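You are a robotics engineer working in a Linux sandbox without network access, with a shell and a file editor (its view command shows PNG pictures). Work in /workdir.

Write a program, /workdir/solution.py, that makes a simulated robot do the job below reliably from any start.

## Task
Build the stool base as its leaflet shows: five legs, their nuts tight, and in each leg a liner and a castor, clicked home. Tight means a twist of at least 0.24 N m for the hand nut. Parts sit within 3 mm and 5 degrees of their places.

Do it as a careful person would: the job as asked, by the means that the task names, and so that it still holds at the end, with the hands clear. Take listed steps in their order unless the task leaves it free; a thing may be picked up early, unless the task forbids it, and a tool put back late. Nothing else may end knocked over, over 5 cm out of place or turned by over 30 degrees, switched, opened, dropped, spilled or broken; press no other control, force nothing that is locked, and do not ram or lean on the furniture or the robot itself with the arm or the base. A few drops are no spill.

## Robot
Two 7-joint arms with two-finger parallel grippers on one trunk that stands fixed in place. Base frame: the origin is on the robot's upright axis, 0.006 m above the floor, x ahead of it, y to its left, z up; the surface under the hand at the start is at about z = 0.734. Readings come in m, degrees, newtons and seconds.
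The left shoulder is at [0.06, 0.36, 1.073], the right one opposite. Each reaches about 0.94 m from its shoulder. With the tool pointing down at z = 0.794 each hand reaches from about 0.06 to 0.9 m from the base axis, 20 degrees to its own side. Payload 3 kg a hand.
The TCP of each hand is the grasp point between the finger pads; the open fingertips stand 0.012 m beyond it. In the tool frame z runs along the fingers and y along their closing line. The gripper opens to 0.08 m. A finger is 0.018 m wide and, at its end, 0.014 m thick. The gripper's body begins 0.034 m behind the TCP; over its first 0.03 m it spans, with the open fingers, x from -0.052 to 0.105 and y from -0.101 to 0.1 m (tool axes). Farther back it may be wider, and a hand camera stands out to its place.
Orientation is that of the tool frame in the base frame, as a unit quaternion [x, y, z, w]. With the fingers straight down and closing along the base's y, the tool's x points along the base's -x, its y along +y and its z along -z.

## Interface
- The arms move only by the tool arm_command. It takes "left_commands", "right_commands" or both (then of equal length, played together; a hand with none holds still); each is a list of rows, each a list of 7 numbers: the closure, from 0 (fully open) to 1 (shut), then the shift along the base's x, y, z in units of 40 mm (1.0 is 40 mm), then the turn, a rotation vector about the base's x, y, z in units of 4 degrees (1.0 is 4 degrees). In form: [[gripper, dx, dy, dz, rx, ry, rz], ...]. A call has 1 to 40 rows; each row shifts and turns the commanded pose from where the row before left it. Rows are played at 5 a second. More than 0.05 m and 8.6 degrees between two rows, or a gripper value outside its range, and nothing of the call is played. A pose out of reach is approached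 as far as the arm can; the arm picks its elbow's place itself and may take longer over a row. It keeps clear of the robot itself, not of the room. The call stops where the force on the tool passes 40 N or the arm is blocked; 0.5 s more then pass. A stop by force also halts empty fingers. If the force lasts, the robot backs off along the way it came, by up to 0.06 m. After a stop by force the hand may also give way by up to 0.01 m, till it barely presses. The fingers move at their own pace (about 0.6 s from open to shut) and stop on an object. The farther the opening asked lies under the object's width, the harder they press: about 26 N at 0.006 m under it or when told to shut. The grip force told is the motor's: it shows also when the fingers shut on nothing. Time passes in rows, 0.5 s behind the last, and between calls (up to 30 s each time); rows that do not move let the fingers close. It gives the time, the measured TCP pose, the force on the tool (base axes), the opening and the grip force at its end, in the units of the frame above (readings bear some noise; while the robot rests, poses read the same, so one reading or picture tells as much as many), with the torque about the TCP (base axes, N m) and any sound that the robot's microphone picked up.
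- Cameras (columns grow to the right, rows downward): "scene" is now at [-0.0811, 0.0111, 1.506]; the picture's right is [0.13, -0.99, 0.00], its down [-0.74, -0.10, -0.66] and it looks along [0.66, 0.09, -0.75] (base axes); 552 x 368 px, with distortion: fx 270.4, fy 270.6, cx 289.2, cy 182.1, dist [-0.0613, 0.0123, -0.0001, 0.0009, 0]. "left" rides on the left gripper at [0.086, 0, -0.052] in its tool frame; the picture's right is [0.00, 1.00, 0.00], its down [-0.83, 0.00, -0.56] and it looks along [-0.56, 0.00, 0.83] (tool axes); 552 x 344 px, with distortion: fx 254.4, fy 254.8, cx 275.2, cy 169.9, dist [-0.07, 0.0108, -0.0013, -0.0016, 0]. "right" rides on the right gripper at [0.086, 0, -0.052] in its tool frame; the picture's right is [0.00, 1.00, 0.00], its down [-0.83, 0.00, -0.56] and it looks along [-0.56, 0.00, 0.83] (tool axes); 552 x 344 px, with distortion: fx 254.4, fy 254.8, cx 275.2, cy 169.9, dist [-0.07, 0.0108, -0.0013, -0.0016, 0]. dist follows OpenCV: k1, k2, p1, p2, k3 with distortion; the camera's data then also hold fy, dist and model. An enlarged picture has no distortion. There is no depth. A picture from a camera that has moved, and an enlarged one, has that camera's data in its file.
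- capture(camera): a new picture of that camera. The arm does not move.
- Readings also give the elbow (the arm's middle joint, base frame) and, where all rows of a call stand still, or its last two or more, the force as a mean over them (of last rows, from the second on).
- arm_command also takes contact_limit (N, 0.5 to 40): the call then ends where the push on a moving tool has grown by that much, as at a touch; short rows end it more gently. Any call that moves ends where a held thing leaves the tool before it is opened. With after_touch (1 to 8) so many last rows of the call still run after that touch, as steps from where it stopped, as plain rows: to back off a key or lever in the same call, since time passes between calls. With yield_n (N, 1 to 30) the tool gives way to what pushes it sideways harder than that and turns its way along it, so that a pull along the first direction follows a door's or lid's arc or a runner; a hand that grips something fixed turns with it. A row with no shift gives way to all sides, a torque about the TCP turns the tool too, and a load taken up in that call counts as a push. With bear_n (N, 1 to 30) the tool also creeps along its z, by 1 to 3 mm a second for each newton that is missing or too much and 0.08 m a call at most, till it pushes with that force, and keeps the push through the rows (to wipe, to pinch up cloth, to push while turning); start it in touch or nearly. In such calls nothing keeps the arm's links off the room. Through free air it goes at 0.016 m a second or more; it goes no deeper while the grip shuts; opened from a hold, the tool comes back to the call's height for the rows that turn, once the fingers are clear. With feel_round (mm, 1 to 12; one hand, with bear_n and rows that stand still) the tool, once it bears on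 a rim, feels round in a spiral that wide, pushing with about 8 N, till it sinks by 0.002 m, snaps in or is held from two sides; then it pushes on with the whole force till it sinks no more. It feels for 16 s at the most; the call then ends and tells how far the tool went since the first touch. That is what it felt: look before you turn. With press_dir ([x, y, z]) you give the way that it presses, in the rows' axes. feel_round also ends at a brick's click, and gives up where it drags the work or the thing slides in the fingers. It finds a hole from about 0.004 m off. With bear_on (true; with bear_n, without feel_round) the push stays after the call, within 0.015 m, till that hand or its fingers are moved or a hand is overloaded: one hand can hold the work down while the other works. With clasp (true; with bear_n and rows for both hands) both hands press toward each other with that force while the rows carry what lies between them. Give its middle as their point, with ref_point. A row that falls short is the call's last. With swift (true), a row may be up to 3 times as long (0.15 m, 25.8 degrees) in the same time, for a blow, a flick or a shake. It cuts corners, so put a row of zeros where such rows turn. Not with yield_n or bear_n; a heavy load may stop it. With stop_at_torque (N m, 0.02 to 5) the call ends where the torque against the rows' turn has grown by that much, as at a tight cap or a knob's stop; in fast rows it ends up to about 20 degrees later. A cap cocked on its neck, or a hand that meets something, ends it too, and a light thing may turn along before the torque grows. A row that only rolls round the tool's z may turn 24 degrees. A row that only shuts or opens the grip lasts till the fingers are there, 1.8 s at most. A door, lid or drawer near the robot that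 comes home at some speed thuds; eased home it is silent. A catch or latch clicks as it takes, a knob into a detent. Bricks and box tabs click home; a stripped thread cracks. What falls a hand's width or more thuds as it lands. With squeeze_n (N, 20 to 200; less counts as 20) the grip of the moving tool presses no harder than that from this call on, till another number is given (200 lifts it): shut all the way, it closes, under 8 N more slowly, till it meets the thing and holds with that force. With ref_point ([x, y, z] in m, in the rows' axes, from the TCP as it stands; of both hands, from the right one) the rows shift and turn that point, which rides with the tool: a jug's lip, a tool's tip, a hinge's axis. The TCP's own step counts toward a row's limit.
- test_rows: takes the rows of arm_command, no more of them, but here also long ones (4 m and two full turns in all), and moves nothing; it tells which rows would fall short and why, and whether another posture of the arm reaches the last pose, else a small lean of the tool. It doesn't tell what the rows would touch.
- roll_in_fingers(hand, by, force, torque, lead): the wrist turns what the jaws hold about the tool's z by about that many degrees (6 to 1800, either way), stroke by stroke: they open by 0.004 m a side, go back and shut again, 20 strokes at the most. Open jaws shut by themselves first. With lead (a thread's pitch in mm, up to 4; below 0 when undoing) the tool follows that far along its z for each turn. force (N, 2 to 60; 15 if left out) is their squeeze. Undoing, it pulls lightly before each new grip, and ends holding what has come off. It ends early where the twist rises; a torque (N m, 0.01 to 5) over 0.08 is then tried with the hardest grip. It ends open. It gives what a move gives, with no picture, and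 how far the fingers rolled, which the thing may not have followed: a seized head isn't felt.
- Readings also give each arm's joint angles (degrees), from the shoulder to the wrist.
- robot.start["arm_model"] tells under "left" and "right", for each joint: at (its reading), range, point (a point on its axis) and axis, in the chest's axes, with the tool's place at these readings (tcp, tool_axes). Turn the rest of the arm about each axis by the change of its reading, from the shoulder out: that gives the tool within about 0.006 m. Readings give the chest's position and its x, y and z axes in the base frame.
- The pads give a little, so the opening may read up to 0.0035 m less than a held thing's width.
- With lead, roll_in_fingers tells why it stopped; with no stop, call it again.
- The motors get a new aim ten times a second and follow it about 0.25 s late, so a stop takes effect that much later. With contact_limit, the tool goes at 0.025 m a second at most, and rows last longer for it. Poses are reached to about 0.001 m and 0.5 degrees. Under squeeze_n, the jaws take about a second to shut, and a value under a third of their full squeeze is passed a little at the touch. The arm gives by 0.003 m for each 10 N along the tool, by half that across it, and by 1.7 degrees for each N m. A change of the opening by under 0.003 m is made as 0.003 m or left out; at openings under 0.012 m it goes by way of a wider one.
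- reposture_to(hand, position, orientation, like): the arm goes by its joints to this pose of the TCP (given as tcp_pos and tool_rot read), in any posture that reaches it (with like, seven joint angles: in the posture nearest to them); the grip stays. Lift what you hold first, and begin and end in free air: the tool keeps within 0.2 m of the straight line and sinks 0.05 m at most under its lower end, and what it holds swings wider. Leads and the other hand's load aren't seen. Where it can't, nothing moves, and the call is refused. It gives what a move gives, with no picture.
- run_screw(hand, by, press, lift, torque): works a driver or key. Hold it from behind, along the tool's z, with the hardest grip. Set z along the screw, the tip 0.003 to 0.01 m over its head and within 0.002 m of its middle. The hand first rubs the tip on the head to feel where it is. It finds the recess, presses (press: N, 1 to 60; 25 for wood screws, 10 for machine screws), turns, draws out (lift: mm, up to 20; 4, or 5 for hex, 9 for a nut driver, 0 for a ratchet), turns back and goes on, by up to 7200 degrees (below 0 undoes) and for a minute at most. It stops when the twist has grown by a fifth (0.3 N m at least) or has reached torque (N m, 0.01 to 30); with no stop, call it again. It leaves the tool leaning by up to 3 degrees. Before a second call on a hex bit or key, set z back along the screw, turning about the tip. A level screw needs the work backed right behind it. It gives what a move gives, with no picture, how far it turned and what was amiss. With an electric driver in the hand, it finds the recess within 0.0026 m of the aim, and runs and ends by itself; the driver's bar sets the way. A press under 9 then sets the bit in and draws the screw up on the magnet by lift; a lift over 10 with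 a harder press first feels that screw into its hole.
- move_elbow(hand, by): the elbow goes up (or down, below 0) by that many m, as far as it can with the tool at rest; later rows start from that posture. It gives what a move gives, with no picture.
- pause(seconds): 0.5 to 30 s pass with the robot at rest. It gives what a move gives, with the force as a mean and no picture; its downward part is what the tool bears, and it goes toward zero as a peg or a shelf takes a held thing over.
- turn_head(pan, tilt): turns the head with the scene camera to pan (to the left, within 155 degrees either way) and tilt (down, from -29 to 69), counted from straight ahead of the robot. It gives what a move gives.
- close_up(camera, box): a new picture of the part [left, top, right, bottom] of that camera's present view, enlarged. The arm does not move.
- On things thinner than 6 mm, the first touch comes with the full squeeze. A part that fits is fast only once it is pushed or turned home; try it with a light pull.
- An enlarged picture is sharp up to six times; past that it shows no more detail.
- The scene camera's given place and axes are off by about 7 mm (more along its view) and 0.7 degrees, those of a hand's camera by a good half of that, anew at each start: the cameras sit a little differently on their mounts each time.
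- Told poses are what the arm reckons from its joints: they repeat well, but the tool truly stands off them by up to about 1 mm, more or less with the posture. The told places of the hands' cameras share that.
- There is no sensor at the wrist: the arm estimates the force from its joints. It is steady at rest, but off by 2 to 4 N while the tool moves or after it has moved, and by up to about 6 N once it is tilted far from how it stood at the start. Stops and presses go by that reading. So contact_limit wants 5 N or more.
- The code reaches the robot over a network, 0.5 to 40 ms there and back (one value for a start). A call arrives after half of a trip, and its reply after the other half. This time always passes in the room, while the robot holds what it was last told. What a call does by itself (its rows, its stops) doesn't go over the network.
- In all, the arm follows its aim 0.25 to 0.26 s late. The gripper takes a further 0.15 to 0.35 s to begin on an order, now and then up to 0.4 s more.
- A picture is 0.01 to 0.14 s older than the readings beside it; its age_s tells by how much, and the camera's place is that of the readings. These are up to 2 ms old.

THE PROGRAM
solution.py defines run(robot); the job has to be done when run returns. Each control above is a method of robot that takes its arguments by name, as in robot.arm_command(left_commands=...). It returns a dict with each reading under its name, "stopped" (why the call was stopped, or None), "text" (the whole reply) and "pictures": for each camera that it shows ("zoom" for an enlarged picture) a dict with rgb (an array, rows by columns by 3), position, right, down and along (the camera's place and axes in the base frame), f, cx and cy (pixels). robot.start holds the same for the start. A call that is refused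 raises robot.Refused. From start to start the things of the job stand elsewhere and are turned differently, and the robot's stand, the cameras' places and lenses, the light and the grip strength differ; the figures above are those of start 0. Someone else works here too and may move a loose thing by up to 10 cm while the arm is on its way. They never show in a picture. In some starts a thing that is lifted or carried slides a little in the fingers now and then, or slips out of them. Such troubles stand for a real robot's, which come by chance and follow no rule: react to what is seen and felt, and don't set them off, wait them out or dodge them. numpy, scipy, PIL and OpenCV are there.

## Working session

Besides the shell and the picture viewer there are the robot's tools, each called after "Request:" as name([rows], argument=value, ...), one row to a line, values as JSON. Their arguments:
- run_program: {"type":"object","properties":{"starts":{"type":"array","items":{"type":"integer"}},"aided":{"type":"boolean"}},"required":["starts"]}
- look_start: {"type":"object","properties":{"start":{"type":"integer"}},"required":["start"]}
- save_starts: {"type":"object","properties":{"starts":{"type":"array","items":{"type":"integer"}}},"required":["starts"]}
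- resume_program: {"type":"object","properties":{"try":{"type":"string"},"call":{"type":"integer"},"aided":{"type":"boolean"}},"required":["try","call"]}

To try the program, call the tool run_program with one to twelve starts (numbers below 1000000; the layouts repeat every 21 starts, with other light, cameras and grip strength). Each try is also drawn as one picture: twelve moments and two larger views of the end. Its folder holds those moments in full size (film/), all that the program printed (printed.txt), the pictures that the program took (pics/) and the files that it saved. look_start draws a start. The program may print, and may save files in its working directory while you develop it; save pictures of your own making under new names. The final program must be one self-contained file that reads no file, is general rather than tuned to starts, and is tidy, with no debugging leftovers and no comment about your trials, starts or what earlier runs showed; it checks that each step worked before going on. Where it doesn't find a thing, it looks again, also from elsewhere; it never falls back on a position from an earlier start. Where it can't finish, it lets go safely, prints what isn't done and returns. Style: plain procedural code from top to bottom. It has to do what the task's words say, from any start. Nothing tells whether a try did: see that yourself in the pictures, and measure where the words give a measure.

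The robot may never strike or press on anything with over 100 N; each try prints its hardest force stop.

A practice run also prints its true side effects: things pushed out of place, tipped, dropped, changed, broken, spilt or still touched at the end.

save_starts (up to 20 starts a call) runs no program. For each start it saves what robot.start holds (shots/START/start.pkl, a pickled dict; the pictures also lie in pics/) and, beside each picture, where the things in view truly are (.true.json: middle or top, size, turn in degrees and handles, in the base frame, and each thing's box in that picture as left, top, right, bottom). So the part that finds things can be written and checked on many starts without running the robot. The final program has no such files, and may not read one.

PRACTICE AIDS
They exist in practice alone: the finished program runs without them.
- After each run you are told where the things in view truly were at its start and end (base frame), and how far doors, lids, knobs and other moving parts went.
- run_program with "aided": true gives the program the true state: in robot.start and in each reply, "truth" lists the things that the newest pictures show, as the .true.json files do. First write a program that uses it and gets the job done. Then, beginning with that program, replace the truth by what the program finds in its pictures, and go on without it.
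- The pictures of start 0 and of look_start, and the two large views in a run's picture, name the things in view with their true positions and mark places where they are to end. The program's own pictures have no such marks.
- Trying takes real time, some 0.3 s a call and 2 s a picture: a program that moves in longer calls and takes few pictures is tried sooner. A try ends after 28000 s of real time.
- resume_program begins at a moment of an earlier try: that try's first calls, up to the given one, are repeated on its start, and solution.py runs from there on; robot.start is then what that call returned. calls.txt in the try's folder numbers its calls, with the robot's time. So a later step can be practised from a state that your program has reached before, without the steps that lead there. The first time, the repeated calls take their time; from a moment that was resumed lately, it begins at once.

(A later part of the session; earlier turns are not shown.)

```bash
cd /workdir; cat src/s3_search.py src/s4_arm.py src/s5_seats.py
```

```text
# ---------------------------------------------------------------- finding things in pictures

@lru_cache(maxsize=None)
def attitudes(kind, thorough):
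    """The ways a thing may lie: on a flat top, or all."""
    if kind == "hub":
        angles = product([0], [0], range(-36, 36, 2))
    elif kind == "leg" and thorough:
        angles = product((-90, -60, -30, 0, 30, 60, 90, 180), range(-28, 29, 7), range(0, 360, 4))
    elif kind == "leg":
        angles = product((0, 90), [0], range(0, 360, 3))
    elif kind == "castor" and thorough:
        angles = [(roll, pitch, yaw) for pitch in np.arange(-90, 91, 22.5) for yaw in range(0, 360, 15)
                  for roll in np.linspace(0, 360, max(1, 4 * round(4 * np.cos(np.radians(pitch)))), endpoint=False)]
    elif kind == "castor":
        angles = product((-90, 0, 90), [0], range(0, 360, 20))
    else:
        angles = [*product([0], (0, 180), (0, 15, 30)),
                  *product([0], range(20, 180, 20) if thorough else [80], range(0, 360, 20))]
    return np.array([frame(0, 0, 0, *a) for a in angles])


@lru_cache(maxsize=None)
def template(kind, direction):
    """Points spread evenly over the outline as it is seen from that direction."""
    eye = unit(np.array(direction, float))
    edges = outline(kind, eye)
    cells = np.rint(np.cross(edges[:, :3], eye) / SHAPES[kind]["grain"] * 1.5)
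    edges = edges[np.sort(np.unique(cells, axis=0, return_index=True)[1])]
    return edges[np.linspace(0, len(edges) - 1, 90).astype(int)]


def flatten(view, plane, cells, grain):
    """The view projected on the xy plane of that pose, so many cells to each side of its origin."""
    x, y = np.mgrid[-cells:cells + 1, -cells:cells + 1] * grain
    pixels = project(view, apply(plane, np.stack([x, y, 0 * x], -1)))
    blur = 0.4 * grain * view["f"] / norm(plane[:3, 3] - eye_of(view)[:3, 3])
    image = cv2.GaussianBlur(view["image"], (0, 0), blur)
    flat = cv2.remap(image, pixels.astype(np.float32), None, cv2.INTER_LINEAR, borderMode=cv2.BORDER_REPLICATE)
    return flat, in_picture(view, pixels)


def unexplained(view, things):
    """The view with the edges marked that these things account for, so that a search passes over them."""
    edges = np.vstack([np.hstack(visible_edges(view, thing, screens_for(view, thing, things))) for thing in things])
    return dict(view, known=np.vstack([edges[:, :3] + step * edges[:, 3:] for step in (-0.002, 0.002)]))


def search(kind, view, plane, extent, turns):
    """Slides the thing's outline over a plane. Gives the match for each turn and cell, and the cells' places."""
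    grain, eye = SHAPES[kind]["grain"], eye_of(view)[:3, 3]
    toward = np.rint(7 * unit(eye - plane[:3, 3]) @ turns[:, :3, :3]).astype(int)
    edges = np.array([template(kind, tuple(direction)) for direction in toward])
    poses, eye = inv(plane) @ shifted(turns, plane[:3, 3]), apply(inv(plane), eye)
    a, b = (apply(poses, edges[..., :3] + step * edges[..., 3:]) - eye for step in (0, 1e-4))
    known = apply(inv(plane), view.get("known", np.zeros((0, 3)))) - eye
    a, b, known = ((eye[:2] - p[..., :2] * eye[2] / p[..., 2:]) / grain for p in (a, b, known))
    offsets, slants = np.rint(a).astype(int), np.rint(heading(b - a) / 22.5).astype(int) % 8
    cells, rim = int(extent / grain), np.abs(offsets).max()
    image, counts = flatten(view, plane, cells + rim, grain)
    counts[tuple(np.rint(known.clip(-cells - rim, cells + rim) + cells + rim).astype(int).T)] = False
    dx, dy = np.gradient(image, axis=(0, 1)) * boost(image)[..., None]
    slope = np.array([norm(dy * np.cos(t) - dx * np.sin(t), axis=2) for t in np.radians(22.5 * np.arange(8))])
    maps = np.maximum(slope - np.roll(slope, 4, 0), 0) / (slope.max(0) + 4) * cv2.erode(np.uint8(counts), None)
    windows = np.lib.stride_tricks.sliding_window_view(maps.astype(np.float32), (2 * cells + 1,) * 2, (1, 2))
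    match = np.array([windows[s, o[:, 0] + rim, o[:, 1] + rim].mean(0) for s, o in zip(slants, offsets)])
    x, y = np.mgrid[-cells:cells + 1, -cells:cells + 1] * grain
    return match, apply(plane, np.stack([x, y, 0 * x], -1))


def best_turns(turns, scores, count):
    """The numbers of the best turns that differ clearly from each other."""
    for _ in range(count):
        if scores.max() >= 0:
            yield scores.argmax()
            scores = np.where(norm(turns - turns[scores.argmax()], axis=(1, 2)) < 0.6, -1, scores)


def facing(view, point):
    sight = unit(eye_of(view)[:3, 3] - point)
    return frame(*point, pitch=np.degrees(np.arccos(sight[2])), yaw=heading(sight))


def evidence(thing):
    return (thing["score"] - 0.2) * thing["seen"]


def likeliest(guesses):
    """The first of these fits, unless another is clearly better."""
    best = max(guesses, key=evidence)
    return best if best["score"] > guesses[0]["score"] + 0.05 else guesses[0]


def locate(kind, view, near, extent, around, turns, tries, slack):
    """The best fit of such a thing near a point."""
    plane = frame(*near) if kind in ("hub", "leg") else facing(view, near)
    match, places = search(kind, view, plane, extent, turns)
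    guesses = [dict(kind=kind, pose=shifted(turns[i], places.reshape(-1, 3)[match[i].argmax()]))
               for i in best_turns(turns, match.max((1, 2)), tries)]
    for guess in guesses:
        fit([guess], [view], slack, around, (0.004, 0.003, 0.002, 0.0015))
    thing = max(guesses, key=evidence)
    fit([thing], [view], slack, around, (0.002, 0.0015, 0.001))
    return thing


def triangulate(kind, views, near, extent):
    """Poses of such a thing near a point, in any attitude, on which two views agree.

    Both are searched on one plane that runs along the line between the eyes: there they show it in the same row.
    """
    eye, other_eye = (eye_of(view)[:3, 3] for view in views)
    along, turns, plane = unit(other_eye - eye), attitudes(kind, True), frame(*near)
    across = unit(np.cross(eye - near, along))
    plane[:3, :3] = np.c_[along, across, np.cross(along, across)]
    (first, places), (second, _) = (search(kind, view, plane, extent, turns) for view in views)
    both = first.max(1) + second.max(1)
    for i in best_turns(turns, both.max(1), 6):
        row = both[i].argmax()
        a, b = (places[match[i, :, row].argmax(), row] for match in (first, second))
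        yield shifted(turns[i], eye + (a - eye) / max(1 + (a - b) @ along / norm(other_eye - eye), 0.3))


def sweep_stem(castor, views, around, solids):
    """The wheels look alike all round, so the stem is tried at every angle about their axle that has room."""
    poses = castor["pose"] @ np.array([frame(pitch=pitch, yaw=yaw) for pitch in range(0, 360, 6) for yaw in (0, 180)])
    room = distance(apply(poses, SHAPES["castor"]["nose"]), solids, 0.0)
    guesses = [dict(castor, pose=pose) for pose in poses[room == room.max()]]
    for reaches in (0.003,), (0.002, 0.001, 0.001):
        for guess in guesses:
            fit([guess], views, (0.001, 0.001, 0.001, 1, 4, 1), around, reaches, guess["pose"][:3, :3])
        guesses = sorted(guesses, key=evidence)[-12:]
    castor.update(guesses[-1])


def looks_right(view, kind, point):
    """Whether it is as bright round the point, against the whole view, as such a part is, and not brown like wood."""
    pixels = project(view, skin([box(frame(*point), *[0.012] * 3)], 0.007)).astype(np.float32)
    colour = np.median(cv2.remap(view["image"], pixels[None], None, cv2.INTER_LINEAR)[0], axis=0) + 3
    darkest, brightest = np.median(view["image"][::4, ::4].mean(2)) * np.array(SHAPES[kind]["shade"])
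    return darkest < colour.mean() < brightest and (colour[0] < 1.8 * colour[2] or kind == "leg")


def find_hub(view, near, extent, turns):
    return max((locate("hub", view, near + z * UP, extent, [], turns, 1, (0.02, 0.02, 0.02, 0.01, 0.01, 5))
                for z in (-0.024, -0.012, 0, 0.012, 0.024)), key=evidence)


def fit_cameras(hub_views, other_views, pads):
    """Fits the hub, the jig and the cameras' mounts: first to where each view shows the hub, then to all edges."""
    hub, jig, cameras = the("hub"), the("jig"), tuple(CAMERAS)
    turns = np.array([frame(yaw=heading(hub["pose"][:3, 0]) + turn) for turn in range(-12, 13, 2)])
    sightings = [find_hub(view, spot(hub), 0.06, turns) for view in hub_views]
    rows, places = [0.1 * np.eye(12)[3:]], [np.zeros(9)]
    for view, seen in zip(hub_views, sightings):
        row = np.eye(3, 12) - np.kron(np.eye(4)[1 + cameras.index(view["camera"])], view["told"][:3, :3])
        rows.append(row * (seen["score"] > 0.45))
        places.append(spot(seen) * (seen["score"] > 0.45))
    solution = np.linalg.lstsq(np.vstack(rows), np.concatenate(places), rcond=None)[0].reshape(4, 3)
    hub["pose"] = frame(*solution[0], yaw=np.median([heading(seen["pose"][:3, 0]) for seen in sightings]))
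    jig["pose"] = hub["pose"]
    for camera, shift in zip(cameras, solution[1:]):
        CAMERAS[camera]["error"] = frame(*shift)
    level, fixed = (0.01, 0.01, 0.01, 0.01, 0.01, 3), (1e-5, 1e-5, 1e-5, 0.01, 0.01, 0.01)
    fit([hub], hub_views, level, [], calibrate=cameras)
    fit([hub, jig, *pads], hub_views + other_views, [level] * 2 + [fixed] * len(pads), THINGS,
        (0.007, 0.005, 0.004, 0.003, 0.002, 0.001, 0.001), calibrate=cameras)


# ---------------------------------------------------------------- the arms

class Setback(Exception):
    """A step did not work; the job goes on from a fresh look."""


def note(reply):
    """Keeps the readings, counts the sounds heard and lets what is held follow its hand."""
    heard = " ".join(text for text in reply["text"].splitlines() if text.startswith("heard"))
    SOUNDS.update(click="snap" in heard or "click" in heard, pop="pop" in heard)
    READINGS.update(reply)
    for hand, arm in ARMS.items():
        if arm.get("load"):
            arm["load"]["pose"] = tool(hand) @ arm["hold"]
    return reply


def tool(hand):
    pose = frame(*READINGS[hand + "_tcp_pos"])
    pose[:3, :3] = Rotation.from_quat(READINGS[hand + "_tool_rot"]).as_matrix()
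    return pose


def joints(hand):
    return np.array(READINGS[hand + "_joint angles"], float)


def opening(hand):
    return READINGS[hand + "_opening"]


def read_start(start):
    note(start)
    CAMERAS["scene"] = dict(lens=start["pictures"]["scene"], error=np.eye(4))
    for hand in HANDS:
        arm = ARMS[hand] = {key: np.array(value, float) for key, value in start["arm_model"][hand].items()}
        arm["point"] += start["chest position"]
        arm["rest"] = frame(*arm["tcp"] + start["chest position"])
        arm["rest"][:3, :3] = Rotation.from_matrix(arm["tool_axes"].T).as_matrix()
        arm["sense"] = np.sign(arm["axis"][6] @ arm["rest"][:3, 2])
        arm.update(aim=tool(hand), closure=0.0, load=None, parked=False)
        lens = start["pictures"][hand]
        CAMERAS[hand] = dict(lens=lens, error=np.eye(4), mount=inv(tool(hand)) @ camera_pose(lens))


def forward(hand, angles):
    """The tool's poses and the arm's Jacobians (a row for each joint) at these postures."""
    arm = ARMS[hand]
    poses, points, axes = np.tile(np.eye(4), (len(angles), 1, 1)), [], []
    for axis, point, turn in zip(unit(arm["axis"]), arm["point"], np.radians(angles - arm["at"]).T[..., None, None]):
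        points.append(apply(poses, point))
        axes.append(poses[:, :3, :3] @ axis)
        skew = np.cross(np.eye(3), axis)
        poses[:, :3, :3] = poses[:, :3, :3] @ (np.eye(3) + np.sin(turn) * skew + (1 - np.cos(turn)) * (skew @ skew))
        poses[:, :3, 3] = points[-1] - poses[:, :3, :3] @ point
    poses, points, axes = poses @ arm["rest"], np.stack(points, 1), np.stack(axes, 1)
    return poses, np.concatenate([np.cross(axes, poses[:, None, :3, 3] - points), axes], 2)


def postures(hand, targets):
    """Elbow-up joint angles for tool poses, and their strain: infinite out of reach or by the other shoulder."""
    arm = ARMS[hand]
    low, high = np.array([[-120, -60, -80, 30, -140, -20, -999], [120, 95, 80, 158, 140, 140, 999]])
    angles = np.tile([0.0, 25, 0, 110, 0, 50, -45], (len(targets), 1))
    angles[:, 0] = heading(apply(targets, (0, 0, -0.2)) - arm["point"][0]) * arm["axis"][0, 2]
    poses, jacobians = forward(hand, angles)
    angles[:, 6] += np.degrees((twist_to(poses, targets) * jacobians[:, 6])[:, 3:].sum(1))
    weights, swivel = np.array([1, 1, 1, 0.25, 0.25, 0.25, 0.02]), np.tile(np.eye(7)[:, 2:3], (len(targets), 1, 1))
    for _ in range(25):
        poses, jacobians = forward(hand, angles)
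        error = np.c_[twist_to(poses, targets), -np.radians(angles[:, 2])] * weights
        slopes = np.concatenate([jacobians, swivel], 2) * weights
        normal = slopes @ slopes.swapaxes(1, 2) + (1e-5 + 0.2 * (error ** 2).sum(1))[:, None, None] * np.eye(7)
        angles = (angles + np.degrees(np.linalg.solve(normal, slopes @ error[..., None])[..., 0])).clip(low, high)
    angles[:, 6] = (angles[:, 6] + 225) % 360 - 225
    apart = norm((apply(targets, (0, 0, -0.2)) - arm["point"][0] * (1, -1, 1))[:, :2], axis=1)
    beyond = np.c_[(55 - angles[:, 3]) / 15, (angles[:, 3] - 145) / 12, (20 - angles[:, 5]) / 25,
                   (np.abs(angles[:, 4]) - 50) / 70, (np.abs(angles[:, 6] + 45) - 135) / 20, (0.48 - apart) / 0.06]
    reached = (norm(error[:, :6], axis=1) < 0.0005) & (np.abs(angles[:, 6] + 45) < 159) & (apart > 0.36)
    return angles, np.where(reached, (beyond.clip(0) ** 2).sum(1), np.inf)


def upright(x=0.0, y=0.0, z=0.0, yaw=0.0):
    """The tool pointing down; at yaw 0 its camera is on the robot's side."""
    return frame(x, y, z, pitch=180, yaw=yaw)


def misgivings(poses):
    """A cost for tool poses like those at which something went wrong."""
    return sum(2 * np.exp(-norm((poses - failed)[:, :3] * (1.5, 1.5, 1.5, 30), axis=(1, 2)) ** 2) for failed in FAILED)


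def check_load(hand):
    """A part that has left the fingers will first be looked for straight below."""
    part = ARMS[hand]["load"]
    if part and (opening(hand) < 0.004 or "left the tool" in str(READINGS["stopped"])):
        fall = np.arange(0, -0.5, -0.002)[:, None] * UP
        landed = distance(spot(part) + fall, obstacles(part)) < SHAPES[part["kind"]]["rest"]
        part.update(pose=shifted(part["pose"], fall[landed.argmax()]), seat=None, sure=False, spread=WIDE)
        ARMS[hand]["load"] = None
        raise Setback(f"the {part['kind']} has slipped out of the fingers")


def play(robot, hand, steps, **options):
    """Plays twists as rows and keeps track of the commanded pose."""
    arm = ARMS[hand]
    rows = [np.r_[arm["closure"], step[:3] / 0.04, np.degrees(step[3:]) / 4].tolist() for step in steps]
    reply = note(robot.arm_command(**{hand + "_commands": rows}, **options))
    for step in steps:
        arm["aim"] = moved(arm["aim"], step)
    if reply["stopped"] or "out of reach" in reply["text"]:
        arm["aim"] = tool(hand)
    check_load(hand)
    return reply


def steps_to(start, end, stride):
    twist = twist_to(start, end)
    count = min(40, 1 + int(max(norm(twist[:3]) / stride, np.degrees(norm(twist[3:])) / 7)))
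    return [twist / count] * count


def glide(robot, hand, target, stride=0.015, **options):
    """Goes straight to the pose. Tells whether it got there without being stopped."""
    return not play(robot, hand, steps_to(ARMS[hand]["aim"], target, stride), **options)["stopped"]


def trim(robot, hand, target):
    """Takes out what the arm's friction has left of a move through free air."""
    for _ in range(4):
        error = twist_to(tool(hand), target)
        if norm(error[:3] * (1, 1, 0.5)) < 0.0003 or norm(error[:3]) > 0.005:
            break
        play(robot, hand, [error * (0.8, 0.8, 0.8, 0.5, 0.5, 0.5)])


def jaws(robot, hand, width, **options):
    ARMS[hand]["closure"] = float(np.clip(1 - width / 0.08, 0, 1))
    play(robot, hand, [np.zeros(6)], **options)


def swing(robot, hand, angles, splits=3):
    """Goes to the posture by the joints. A way that is refused or curves much is gone in halves."""
    way = forward(hand, np.linspace(joints(hand), angles, 9))[0]
    pose, points = way[-1], way[:, :3, 3]
    bulge = norm(points - np.linspace(points[0], points[-1], 9), axis=1).max()
    sag = min(points[0, 2], points[-1, 2]) - points[:, 2].min()
    if bulge < 0.1 and sag < 0.02 or not splits:
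        try:
            reply = note(robot.reposture_to(hand=hand, position=points[-1].tolist(), like=angles.tolist(),
                                            orientation=Rotation.from_matrix(pose[:3, :3]).as_quat().tolist()))
            ARMS[hand]["aim"] = tool(hand) if reply["stopped"] else pose
            check_load(hand)
            if reply["stopped"]:
                raise Setback(f"the {hand} arm was stopped on its way")
            return
        except robot.Refused as refusal:
            if not splits:
                FAILED.append(pose)
                raise Setback(f"the {hand} arm has no way there ({refusal})")
    for stop in (joints(hand) + angles) / 2, angles:
        swing(robot, hand, stop, splits - 1)


def gaps_along(hand, poses):
    """How near the hand and its load come to anything at each of these tool poses."""
    arm = ARMS[hand]
    points = skin(hand_solids(opening(hand)), 0.015)
    if arm["load"]:
        points = np.vstack([points, skin(placed(arm["hold"], SHAPES[arm["load"]["kind"]]["solids"]), 0.008)])
    return distance(apply(poses, points), obstacles(arm["load"]), 0.06).min(1)


def travel(robot, hand, target):
    """Takes the hand and its load through free air to the pose, by way of raised postures where needed."""
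    (end,), (strain,) = postures(hand, target[None])
    if strain == np.inf:
        raise Setback(f"a pose is out of the {hand} arm's reach")
    start, route, widest = joints(hand), [end], -1
    routes = [route]
    for lift in np.outer((8, 16, 26), np.eye(7)[1]):
        routes += [[(start + end) / 2 - lift, end], [start - lift, end], [end - lift, end],
                   [start - lift, end - lift, end]]
    for stops in sorted(routes, key=len) if the("jig") else []:
        path = np.vstack([np.linspace(a, b, 30) for a, b in zip([start] + stops, stops)])
        gaps = gaps_along(hand, forward(hand, path)[0])
        gone = np.minimum(np.abs(path - start).max(1), np.abs(path - end).max(1))
        spare = (gaps - np.minimum(0.03, min(gaps[0], gaps[-1], 0.012) - 0.001 + 0.001 * gone)).min()
        if spare > widest:
            route, widest = stops, spare
        if spare >= 0:
            break
    ARMS[hand]["parked"] = False
    for stop in route:
        swing(robot, hand, stop)


def low_way(hand, target):
    """Tool poses that take the held part there, as straight as can be and low over what is known to lie between."""
    start, end = ARMS[hand]["aim"], postures(hand, target[None])[0][0]
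    clear = 0.06 if any(map(missing, STEPS)) else 0.015 + 0.1 * SHAPES[ARMS[hand]["load"]["kind"]]["radius"]
    count = 2 + int(max(norm((target - start)[:3, 3]) / 0.017, np.abs(end - joints(hand)).max() / 6))
    ranks, straight = np.arange(count), np.linspace(start[:3, 3], target[:3, 3], count)
    for curve in 0, 0.5, 1:
        way, low = forward(hand, np.linspace(joints(hand), end, count))[0], ranks
        way[:, :3, 3] = straight + (way[:, :3, 3] - straight) * (curve, curve, 0)
        while len(low := low[gaps_along(hand, way[low]) < clear]):
            way[low, 2, 3] += 0.005
        way[:, 2, 3] = (way[:, 2, 3] - 0.014 * (np.abs(ranks - ranks[:, None]) - 1).clip(0)).max(1)
        angles, strain = postures(hand, way)
        if strain.max() < np.inf and np.abs(np.diff(angles, axis=0)).max() < 30:
            return [start, *way, target]
    return []


def carry(robot, hand, target):
    """Takes the held part to the pose, gently and low if it can. The elbow strays in rows and is set right."""
    way = low_way(hand, target)
    steps = [step for a, b in zip(way, way[1:]) for step in steps_to(a, b, 0.023)]
    for first in range(0, len(steps), 10):
        if play(robot, hand, steps[first:first + 10])["stopped"]:
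            FAILED.append(target)
            raise Setback(f"the {hand} arm was stopped on its way")
        (angles,), (strain,) = postures(hand, ARMS[hand]["aim"][None])
        if strain < np.inf and 12 < np.abs(angles - joints(hand)).max() < 90:
            swing(robot, hand, angles)
    if norm((tool(hand) - target)[:3, 3]) > 0.005 or not way:
        travel(robot, hand, target)


def park(robot, *hands):
    """Takes these arms out of the way and out of the head's sight."""
    for hand in hands:
        if not ARMS[hand]["parked"]:
            yaw = -42 if hand == "right" else 42
            travel(robot, hand, upright(0.35, np.copysign(0.62, yaw), 1.1, yaw))
            ARMS[hand]["parked"] = True


def take_turn(robot, hand):
    park(robot, *(other for other in HANDS if other != hand))


def look(robot, camera, point, radius):
    """An enlarged view of a ball of that radius."""
    lens = CAMERAS[camera]["lens"]
    told = camera_pose(lens) if camera == "scene" else tool(camera) @ CAMERAS[camera]["mount"]
    local = apply(inv(told @ CAMERAS[camera]["error"]), point)
    slant, size = local[:2] / local[2], np.array(lens["rgb"].shape[1::-1])
    middle = lens["f"] * slant * (1 + lens["dist"][0] * slant @ slant) + (lens["cx"], lens["cy"])
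    half = size / 2 * np.clip(2 * radius * lens["f"] * norm(local) / local[2] ** 2 / size[1], 1 / 6, 1)
    middle = middle.clip(half, size - half)
    reply = robot.close_up(camera=camera, box=np.rint(np.r_[middle - half, middle + half]).astype(int).tolist())
    screens = [] if camera == "scene" else placed(tool(camera), hand_solids(opening(camera))[:5])
    return dict(make_view(camera, reply["pictures"]["zoom"], screens), target=point)



# ---------------------------------------------------------------- the seats

def base_of(kind, seat):
    """The thing that takes such a part."""
    return the({"liner": "leg", "castor": "liner"}[kind], seat) if kind in ("liner", "castor") else the("hub")


def mouth(kind, seat):
    """Where the part's nose enters: the top of the stud, of the leg's socket or of the liner."""
    spoke, base = the("hub")["pose"] @ SPOKES[seat], base_of(kind, seat)
    if kind in ("leg", "nut"):
        return spoke @ frame(0.055, 0, 0.06)
    if base is None:
        return spoke @ frame(0.215, 0, 0.048 if kind == "liner" else 0.056)
    return frame(*apply(base["pose"], (0.08, 0, 0.012) if kind == "liner" else (0, 0, 0.004)))


def home(kind, seat, yaw=0):
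    return mouth(kind, seat) @ frame(z=-SHAPES[kind]["depth"], yaw=yaw) @ inv(frame(*SHAPES[kind]["nose"]))


def homes(kind, seat):
    """The poses to choose from. A leg is laid a shade clockwise, as tightening turns the hub that way under it."""
    return np.array([home(kind, seat, yaw) for yaw in ([-0.3] if kind == "leg" else range(0, 360, 15))])


def proud(part, seat):
    """How far the part's nose is from its home, as a vector."""
    nose = SHAPES[part["kind"]]["nose"]
    return apply(part["pose"], nose) - apply(home(part["kind"], seat), nose)


def seat_of(part):
    """The number of the seat that the part has entered and sits straight in, if any."""
    kind = part["kind"]
    for seat in range(5):
        off = proud(part, seat)
        askew = kind == "leg" and norm(spot(part) - home(kind, seat)[:3, 3]) > 0.0025 and not the("nut", seat)
        if (base_of(kind, seat) and norm(off[:2]) < 0.005 and -0.012 < off[2] < SHAPES[kind]["depth"] - 0.003
                and part["pose"][2, 2] > 0.98 and not askew):
            return seat
    return None


def room_for(kind, *seats):
    """The solids of the parts to come, whichever way they will face."""
    return solids_of([dict(kind=kind, pose=pose) for seat in seats for pose in homes(kind, seat)[::6]])
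```

```bash
cd /workdir; cat src/s6_survey.py src/s9_run.py
```

```text
# ---------------------------------------------------------------- keeping track of the table

AREAS = [(x, y, 0.02) for y in (0.42, 0.12, -0.3) for x in (-0.13, 0.13)]
FREE = (0.01, 0.01, 0.01, 10, 10, 10)
NEAR = (0.004, 0.004, 0.004, 10, 10, 10)
LEVEL = (0.01, 0.01, 0.01, 0.01, 0.01, 10)
WIDE = 0.065


def find_jig(robot):
    """Finds the hub on its jig, and with it how the cameras really sit."""
    park(robot, *HANDS)
    pan, tilt = READINGS["head pan, tilt"]
    for turn in (0, 25, -25):
        if turn:
            note(robot.turn_head(pan=pan + turn, tilt=tilt))
            CAMERAS["scene"]["lens"] = robot.capture(camera="scene")["pictures"]["scene"]
        view = look(robot, "scene", apply(camera_pose(CAMERAS["scene"]["lens"]), UP), 1)
        hub = find_hub(view, on_level(view, view["centre"][None], 0.75)[0], 0.3, attitudes("hub", False))
        views = [look(robot, "scene", spot(hub) + 0.03 * UP, 0.09)]
        hub = find_hub(views[0], spot(hub), 0.05, attitudes("hub", False))
        if hub["score"] > 0.35:
            break
    else:
        raise Setback("the hub is nowhere to be seen")
    middle, pads = spot(hub) + 0.035 * UP, []
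    tiles = [look(robot, "scene", area, 0.16) for area in apply(hub["pose"], AREAS)]
    for hand in HANDS:
        take_turn(robot, hand)
        ahead = frame(*middle, yaw=heading(middle - ARMS[hand]["point"][0]))
        for back, side, z, yaw, lean in ((0.1, -0.05, 0.13, 70, 10), (0.12, 0, 0.1, 0, 0), (0.12, 0, 0.16, 0, 22),
                                         (0.1, 0.05, 0.13, -70, 10), (0.07, 0, 0.12, 180, 30)):
            poses = np.array([ahead @ frame(-back, side, z, pitch=8 * i - lean) @ upright(yaw=yaw) for i in range(6)])
            travel(robot, hand, poses[np.argmin(postures(hand, poses)[1] + range(6))])
            views.append(look(robot, hand, middle, 0.085))
        pads.append(dict(kind="pads", pose=tool(hand), only_in=dict(look(robot, hand, middle, 1), screens=[])))
    THINGS[:] = hub, dict(hub, kind="jig")
    fit_cameras(views, tiles + [pad["only_in"] for pad in pads], pads)


def look_closely(robot, point, radius, spared=None, seen_from=(), earlier=()):
    """A view from a hand's camera: with a free line of sight, far from those seen from and unlike earlier ones."""
    poses = np.array([frame(*point, pitch=lean, yaw=toward) @ upright(yaw=yaw) @ frame(0.02, 0, -0.07 - 0.7 * radius)
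                      for lean, toward in [(0, 0), *product((20, 40), range(0, 360, 45))] for yaw in range(0, 360, 30)])
    solids = obstacles(spared)
    unknown = placed(the("jig")["pose"], [box(frame(), 2, 3, 0.13)])
    points = skin(hand_solids(0.08), 0.025)
    for _ in range(5):
        near = distance(apply(poses, points), solids + unknown).min(1) < 0.025
        poses[near] = poses[near] @ frame(0.01, 0, -0.02)
    poses, choices = poses[~near], []
    eyes = (poses @ CAMERAS["left"]["mount"])[:, :3, 3]
    marks = [point + 0.4 * radius * spoke[:3, 0] + 0.005 * UP for spoke in SPOKES]
    covered = np.mean([hidden(eyes, mark, solids, 0) for mark in marks], 0)
    cost = 4 * covered + 3 * (1 + poses[:, 2, 2]) + 10 * (unit(eyes - point)[:, 2] - 0.8) ** 2 + misgivings(poses)
    for view, alike in *product(seen_from, [0.65]), *product(earlier, [0.9]):
        cost += 10 * np.maximum(unit(eyes - point) @ unit(eye_of(view)[:3, 3] - point) - alike, 0)
    for hand in HANDS:
        angles, strain = postures(hand, poses)
        choices.append(cost + 0.5 * strain + np.abs(angles - joints(hand)).max(1) / 150 + ARMS[hand]["parked"])
    if np.min(choices) == np.inf and radius < 0.6:
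        return look_closely(robot, point, radius + 0.1, spared, seen_from, earlier)
    side, best = cheapest(np.array(choices))
    take_turn(robot, HANDS[side])
    travel(robot, HANDS[side], poses[best])
    return look(robot, HANDS[side], point, radius)


def cheapest(costs):
    return np.unravel_index(costs.argmin(), costs.shape)


def find_stem(castor, views):
    """A castor whose wheels stand over a hole has its stem hidden in it; any other shows it."""
    holes = [apply(the("jig")["pose"], (-0.2053 + 0.076 * i, 0.399, 0.024)) for i in range(5)]
    for hole in holes + [spot(t) + 0.004 * UP for t in THINGS if t["kind"] == "liner"]:
        for ahead in np.outer((1, -1), np.cross(castor["pose"][:3, 1], UP)):
            if norm(spot(castor) - hole - 0.013 * ahead - 0.032 * UP) < 0.007 and norm(ahead) > 0.97:
                castor["pose"] = frame(*spot(castor), yaw=heading(ahead))
                return
    sweep_stem(castor, views, others(castor), obstacles(castor))
    fit([castor], views, FREE, others(castor), (0.002, 0.001, 0.001))


def seen_in(view, part, slack, **options):
    """A copy of the part, fitted to this view alone."""
    seen = dict(part)
    fit([seen], [view], slack, others(part), **options)
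    return seen


def identify(part, views, spread):
    """Sets the part to the pose within that spread which fits the views best."""
    kind, around = part["kind"], others(part)
    searched, poses = [unexplained(view, around) for view in views], [part["pose"]]
    for level in spot(the("jig"))[2] + (0.01, 0.03, 0.055) if spread >= WIDE else spot(part)[2:]:
        poses += triangulate(kind, searched, np.r_[spot(part)[:2], level], spread + 0.005)
    twins = {"leg": [frame(yaw=180), frame(roll=180), frame(pitch=180)], "nut": [frame(yaw=15), frame(yaw=30)]}
    guesses = [dict(part, pose=pose) for pose in poses]
    for guess in guesses:
        fit([guess], views, FREE, around, (0.007, 0.005, 0.003, 0.002, 0.0015))
    guesses = [dict(part, pose=guess["pose"] @ turn) for guess in sorted(guesses, key=evidence)[-3:]
               for turn in [frame(), *twins.get(kind, [])]]
    for guess in guesses:
        fit([guess], views, FREE, around, (0.005, 0.003, 0.002, 0.001, 0.001))
    part.update(max(guesses, key=evidence))
    if kind == "castor":
        find_stem(part, views)
    elif part["pose"][2, 2] > 0.96:
        level = dict(part, pose=frame(*spot(part), yaw=heading(part["pose"][:3, 0])))
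        fit([level], views, LEVEL, around, (0.003, 0.002, 0.001, 0.001))
        if level["score"] > part["score"] - 0.04:
            part.update(level)


def letdowns(part):
    """What was looked for in vain near this part's place."""
    return [decoy for decoy in DECOYS if decoy["kind"] == part["kind"] and norm(spot(decoy) - spot(part)) < 0.025]


def inspect(robot, part, follow=True):
    """Measures the part from two sides, once more if it turns up far off. Unless both show it, it is struck off."""
    model, spread, before = SHAPES[part["kind"]], part.pop("spread", 0.02), dict(part)
    views, earlier = [], [view for decoy in letdowns(part) for view in decoy["views"]]
    middle = np.r_[spot(part)[:2], spot(the("jig"))[2] + 0.025] if spread >= WIDE else spot(part)
    for _ in range(2):
        views.append(look_closely(robot, middle, model["radius"] + spread, part, views, earlier))
    identify(part, views, spread)
    expected = not before.get("new") and norm(spot(part) - spot(before)) < 0.005
    part.update(sure=True, new=False, seat=seat_of(part))
    strayed = max(off_centre(view, spot(part)) for view in views) > 0.7
    singles = [seen_in(view, part, [0.0005] * 3 + [0.3] * 3, reaches=(0.0015, 0.001)) for view in views]
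    score = min((single["score"] for single in singles if single["seen"] > 0.2 * part["seen"]), default=0)
    part["single"] = score
    found = score > model["least"] * (0.6 if expected else 0.85) and has_room(part)
    if found and strayed and follow:
        part["new"] = True
        inspect(robot, part, False)
    elif strayed or not found:
        THINGS[:] = others(part)
    if len(THINGS) == len(others(part)):
        DECOYS.append(dict(before, views=views))


def has_room(part):
    """Whether the part is thought to lie above the table, where no other part does."""
    gap = distance(spot(part)[None], solids_of(parts(others(part))))[0]
    height = (spot(part) - spot(the("jig")))[2] - TABLE_Z
    return min(gap, height + 0.006) > 0.7 * SHAPES[part["kind"]]["rest"] - 0.002


def parts(things):
    return [thing for thing in things if thing["kind"] in STEPS]


def missing(kind):
    return 5 - sum(thing["kind"] == kind for thing in THINGS)


def off_centre(view, point):
    return np.abs(2 * project(view, point) / view["image"].shape[1::-1] - 1).max()


def promise(find):
    """How likely the find is a part: less so where close looks have found none."""
    return (find["score"] - 0.24) * np.sqrt(find["seen"]) / 2 ** len(letdowns(find))


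def sightings(kind, view):
    """The places where this view shows something like such a part and no part is known, the likeliest first."""
    jig, eye, solids, known = the("jig")["pose"], eye_of(view)[:3, 3], obstacles(), solids_of(parts(THINGS))
    match, places = search(kind, view, frame(*view["target"]), 0.26, attitudes(kind, False))
    best = match.max(0) * in_picture(view, project(view, places))
    is_peak = (best == cv2.dilate(best, np.ones((19, 19)))) & (best > 0.13)
    for point in places[is_peak][np.argsort(-best[is_peak])]:
        ray = point + np.arange(0.06, -0.04, -0.002)[:, None] * (eye - point) / (eye - point)[2]
        point = ray[np.argmax(distance(ray - SHAPES[kind]["rest"] * UP, solids) < 0)]
        x, y, _ = apply(inv(jig), point)
        if (abs(x) < 0.31 and -0.475 < y < 0.8 and looks_right(view, kind, point)
                and not hidden(point[None], eye, known + view["screens"], 0)[0]):
            yield point


def candidates(kind, views):
    """What may be the missing parts of this kind. Where the fit is poor, the close look has to be wide."""
    finds = []
    ways = [attitudes(kind, thorough) for thorough in {"leg": [False], "castor": [False, True]}.get(kind, [True])]
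    for view in (unexplained(view, THINGS) for view in views):
        tiles = [tile for tile in views if np.allclose(tile["told"], view["told"], atol=0.001)]
        for point in islice(sightings(kind, view), missing(kind) + 4):
            find = max((locate(kind, view, point, 0.012, THINGS, way, 4, NEAR) for way in ways), key=evidence)
            fit([find], [tile for tile in tiles if off_centre(tile, point) < 1], NEAR, THINGS)
            if find["score"] < SHAPES[kind]["least"] or norm(spot(find) - point) > 0.02 or kind == "leg":
                find["spread"] = WIDE
            finds.append(find)
    return [find for find in finds if find["score"] > 0.7 * SHAPES[kind]["least"]]


def follow_up(robot, views):
    """Takes a close look at what seem to be missing parts in these views, the likeliest first."""
    for kind in filter(missing, ("leg", "castor", "liner", "nut")):
        finds = candidates(kind, views)
        for _ in range(missing(kind) + 4):
            finds = sorted(filter(has_room, finds), key=promise)
            if finds and missing(kind):
                THINGS.append(dict(finds.pop(), sure=False, new=True))
                inspect(robot, THINGS[-1])


def survey(robot):
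    """Checks that the loose parts lie where they did, and looks for the missing.

    It looks with the head, then round the place where such a part was lost, then all over with the hands.
    """
    park(robot, *HANDS)
    areas = apply(the("jig")["pose"], AREAS)
    views = [look(robot, "scene", area, 0.16) for area in areas]
    for part in parts(THINGS):
        if part.get("fast") or part["kind"] == "leg" and part.get("seat") is not None and the("nut", part["seat"]):
            continue
        seen = seen_in(min(views, key=lambda view: off_centre(view, spot(part))), part, [0.001] * 3 + [1] * 3)
        part["sure"] &= seen["score"] > 0.25 and norm(spot(seen) - spot(part)) < 0.005
    for part in parts(THINGS):
        if not part["sure"]:
            inspect(robot, part)
    follow_up(robot, views)
    for kind, lost in {decoy["kind"]: decoy for decoy in DECOYS if not decoy["new"]}.items():
        if missing(kind):
            THINGS.append(dict(kind=kind, pose=lost["pose"], sure=False, new=True, spread=1.7 * WIDE))
            inspect(robot, THINGS[-1])
    if any(map(missing, STEPS)):
        for area, tile in zip(areas, views):
            SWEEPS.append(look_closely(robot, area, 0.2, None, [tile], SWEEPS[-len(areas)::-len(areas)]))
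        follow_up(robot, SWEEPS[-len(areas):])


# ---------------------------------------------------------------- the job

ORDER = (2, 3, 4, 1, 0)   # the far seats first, so that nothing has to be reached over


def is_done(kind, seat):
    part = the(kind, seat)
    if part and kind == "nut" and not the("leg", seat).get("fast"):
        return False
    return part is not None and (kind == "leg" or part.get("fast", False))


def next_job(tries):
    """The first step that is still open, at its first seat. A seat that gives trouble waits for the others."""
    jobs = [(kind, seat) for step, kind in enumerate(STEPS) for seat in ORDER if tries[kind, seat] < 15
            and not is_done(kind, seat) and all(is_done(earlier, seat) for earlier in STEPS[:step])]
    return min(jobs, key=lambda job: (STEPS.index(job[0]), tries[job] // 5), default=None)


def advance(robot, kind, seat, margin):
    """Brings such a part to the seat, or makes the one that is there fast."""
    part = the(kind, seat)
    if not part:
        carry_out(robot, plan(kind, seat, margin))
    elif not part.get("fast"):
        {"nut": tighten, "liner": press_liner, "castor": press_castor}[kind](robot, part)
    else:
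        straighten(robot, the("leg", seat))


def free_hands(robot):
    for hand in HANDS:
        if ARMS[hand]["load"]:
            put_aside(robot, hand)
        elif ARMS[hand]["closure"] == 1:
            jaws(robot, hand, 0.06)


def build(robot):
    """Works through the steps, with a look over the table before each and after every setback."""
    tries, setbacks, surveyed = Counter(), Counter(), None
    while job := next_job(tries):
        kind, seat = job
        try:
            if surveyed != kind:
                free_hands(robot)
                survey(robot)
                surveyed = kind
                continue
            advance(robot, kind, seat, 0.008 + 0.006 * (setbacks[job] % 5))
        except (Setback, robot.Refused) as setback:
            print(f"{kind} {seat + 1}: {setback}")
            setbacks[job] += 1
            surveyed = None
            if missing(kind) and not the(kind, seat):
                THINGS.append(dict(kind=kind, pose=home(kind, seat), sure=False, new=True))
        tries[job] += 1
        if SOUNDS.pop("pop", 0):
            surveyed = None
            for castor in filter(None, (the("castor", seat) for seat in ORDER)):
                castor.update(fast=False, sure=False)


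def run(robot):
    read_start(robot.start)
    try:
        find_jig(robot)
        build(robot)
        free_hands(robot)
        park(robot, *HANDS)
    except (Setback, robot.Refused) as setback:
        print(f"Stopped: {setback}.")
    undone = [f"{kind} {seat + 1}" for kind in STEPS for seat in range(5) if not is_done(kind, seat)]
    print("Not done: " + ", ".join(undone) if undone else "The stool base is built.")
```

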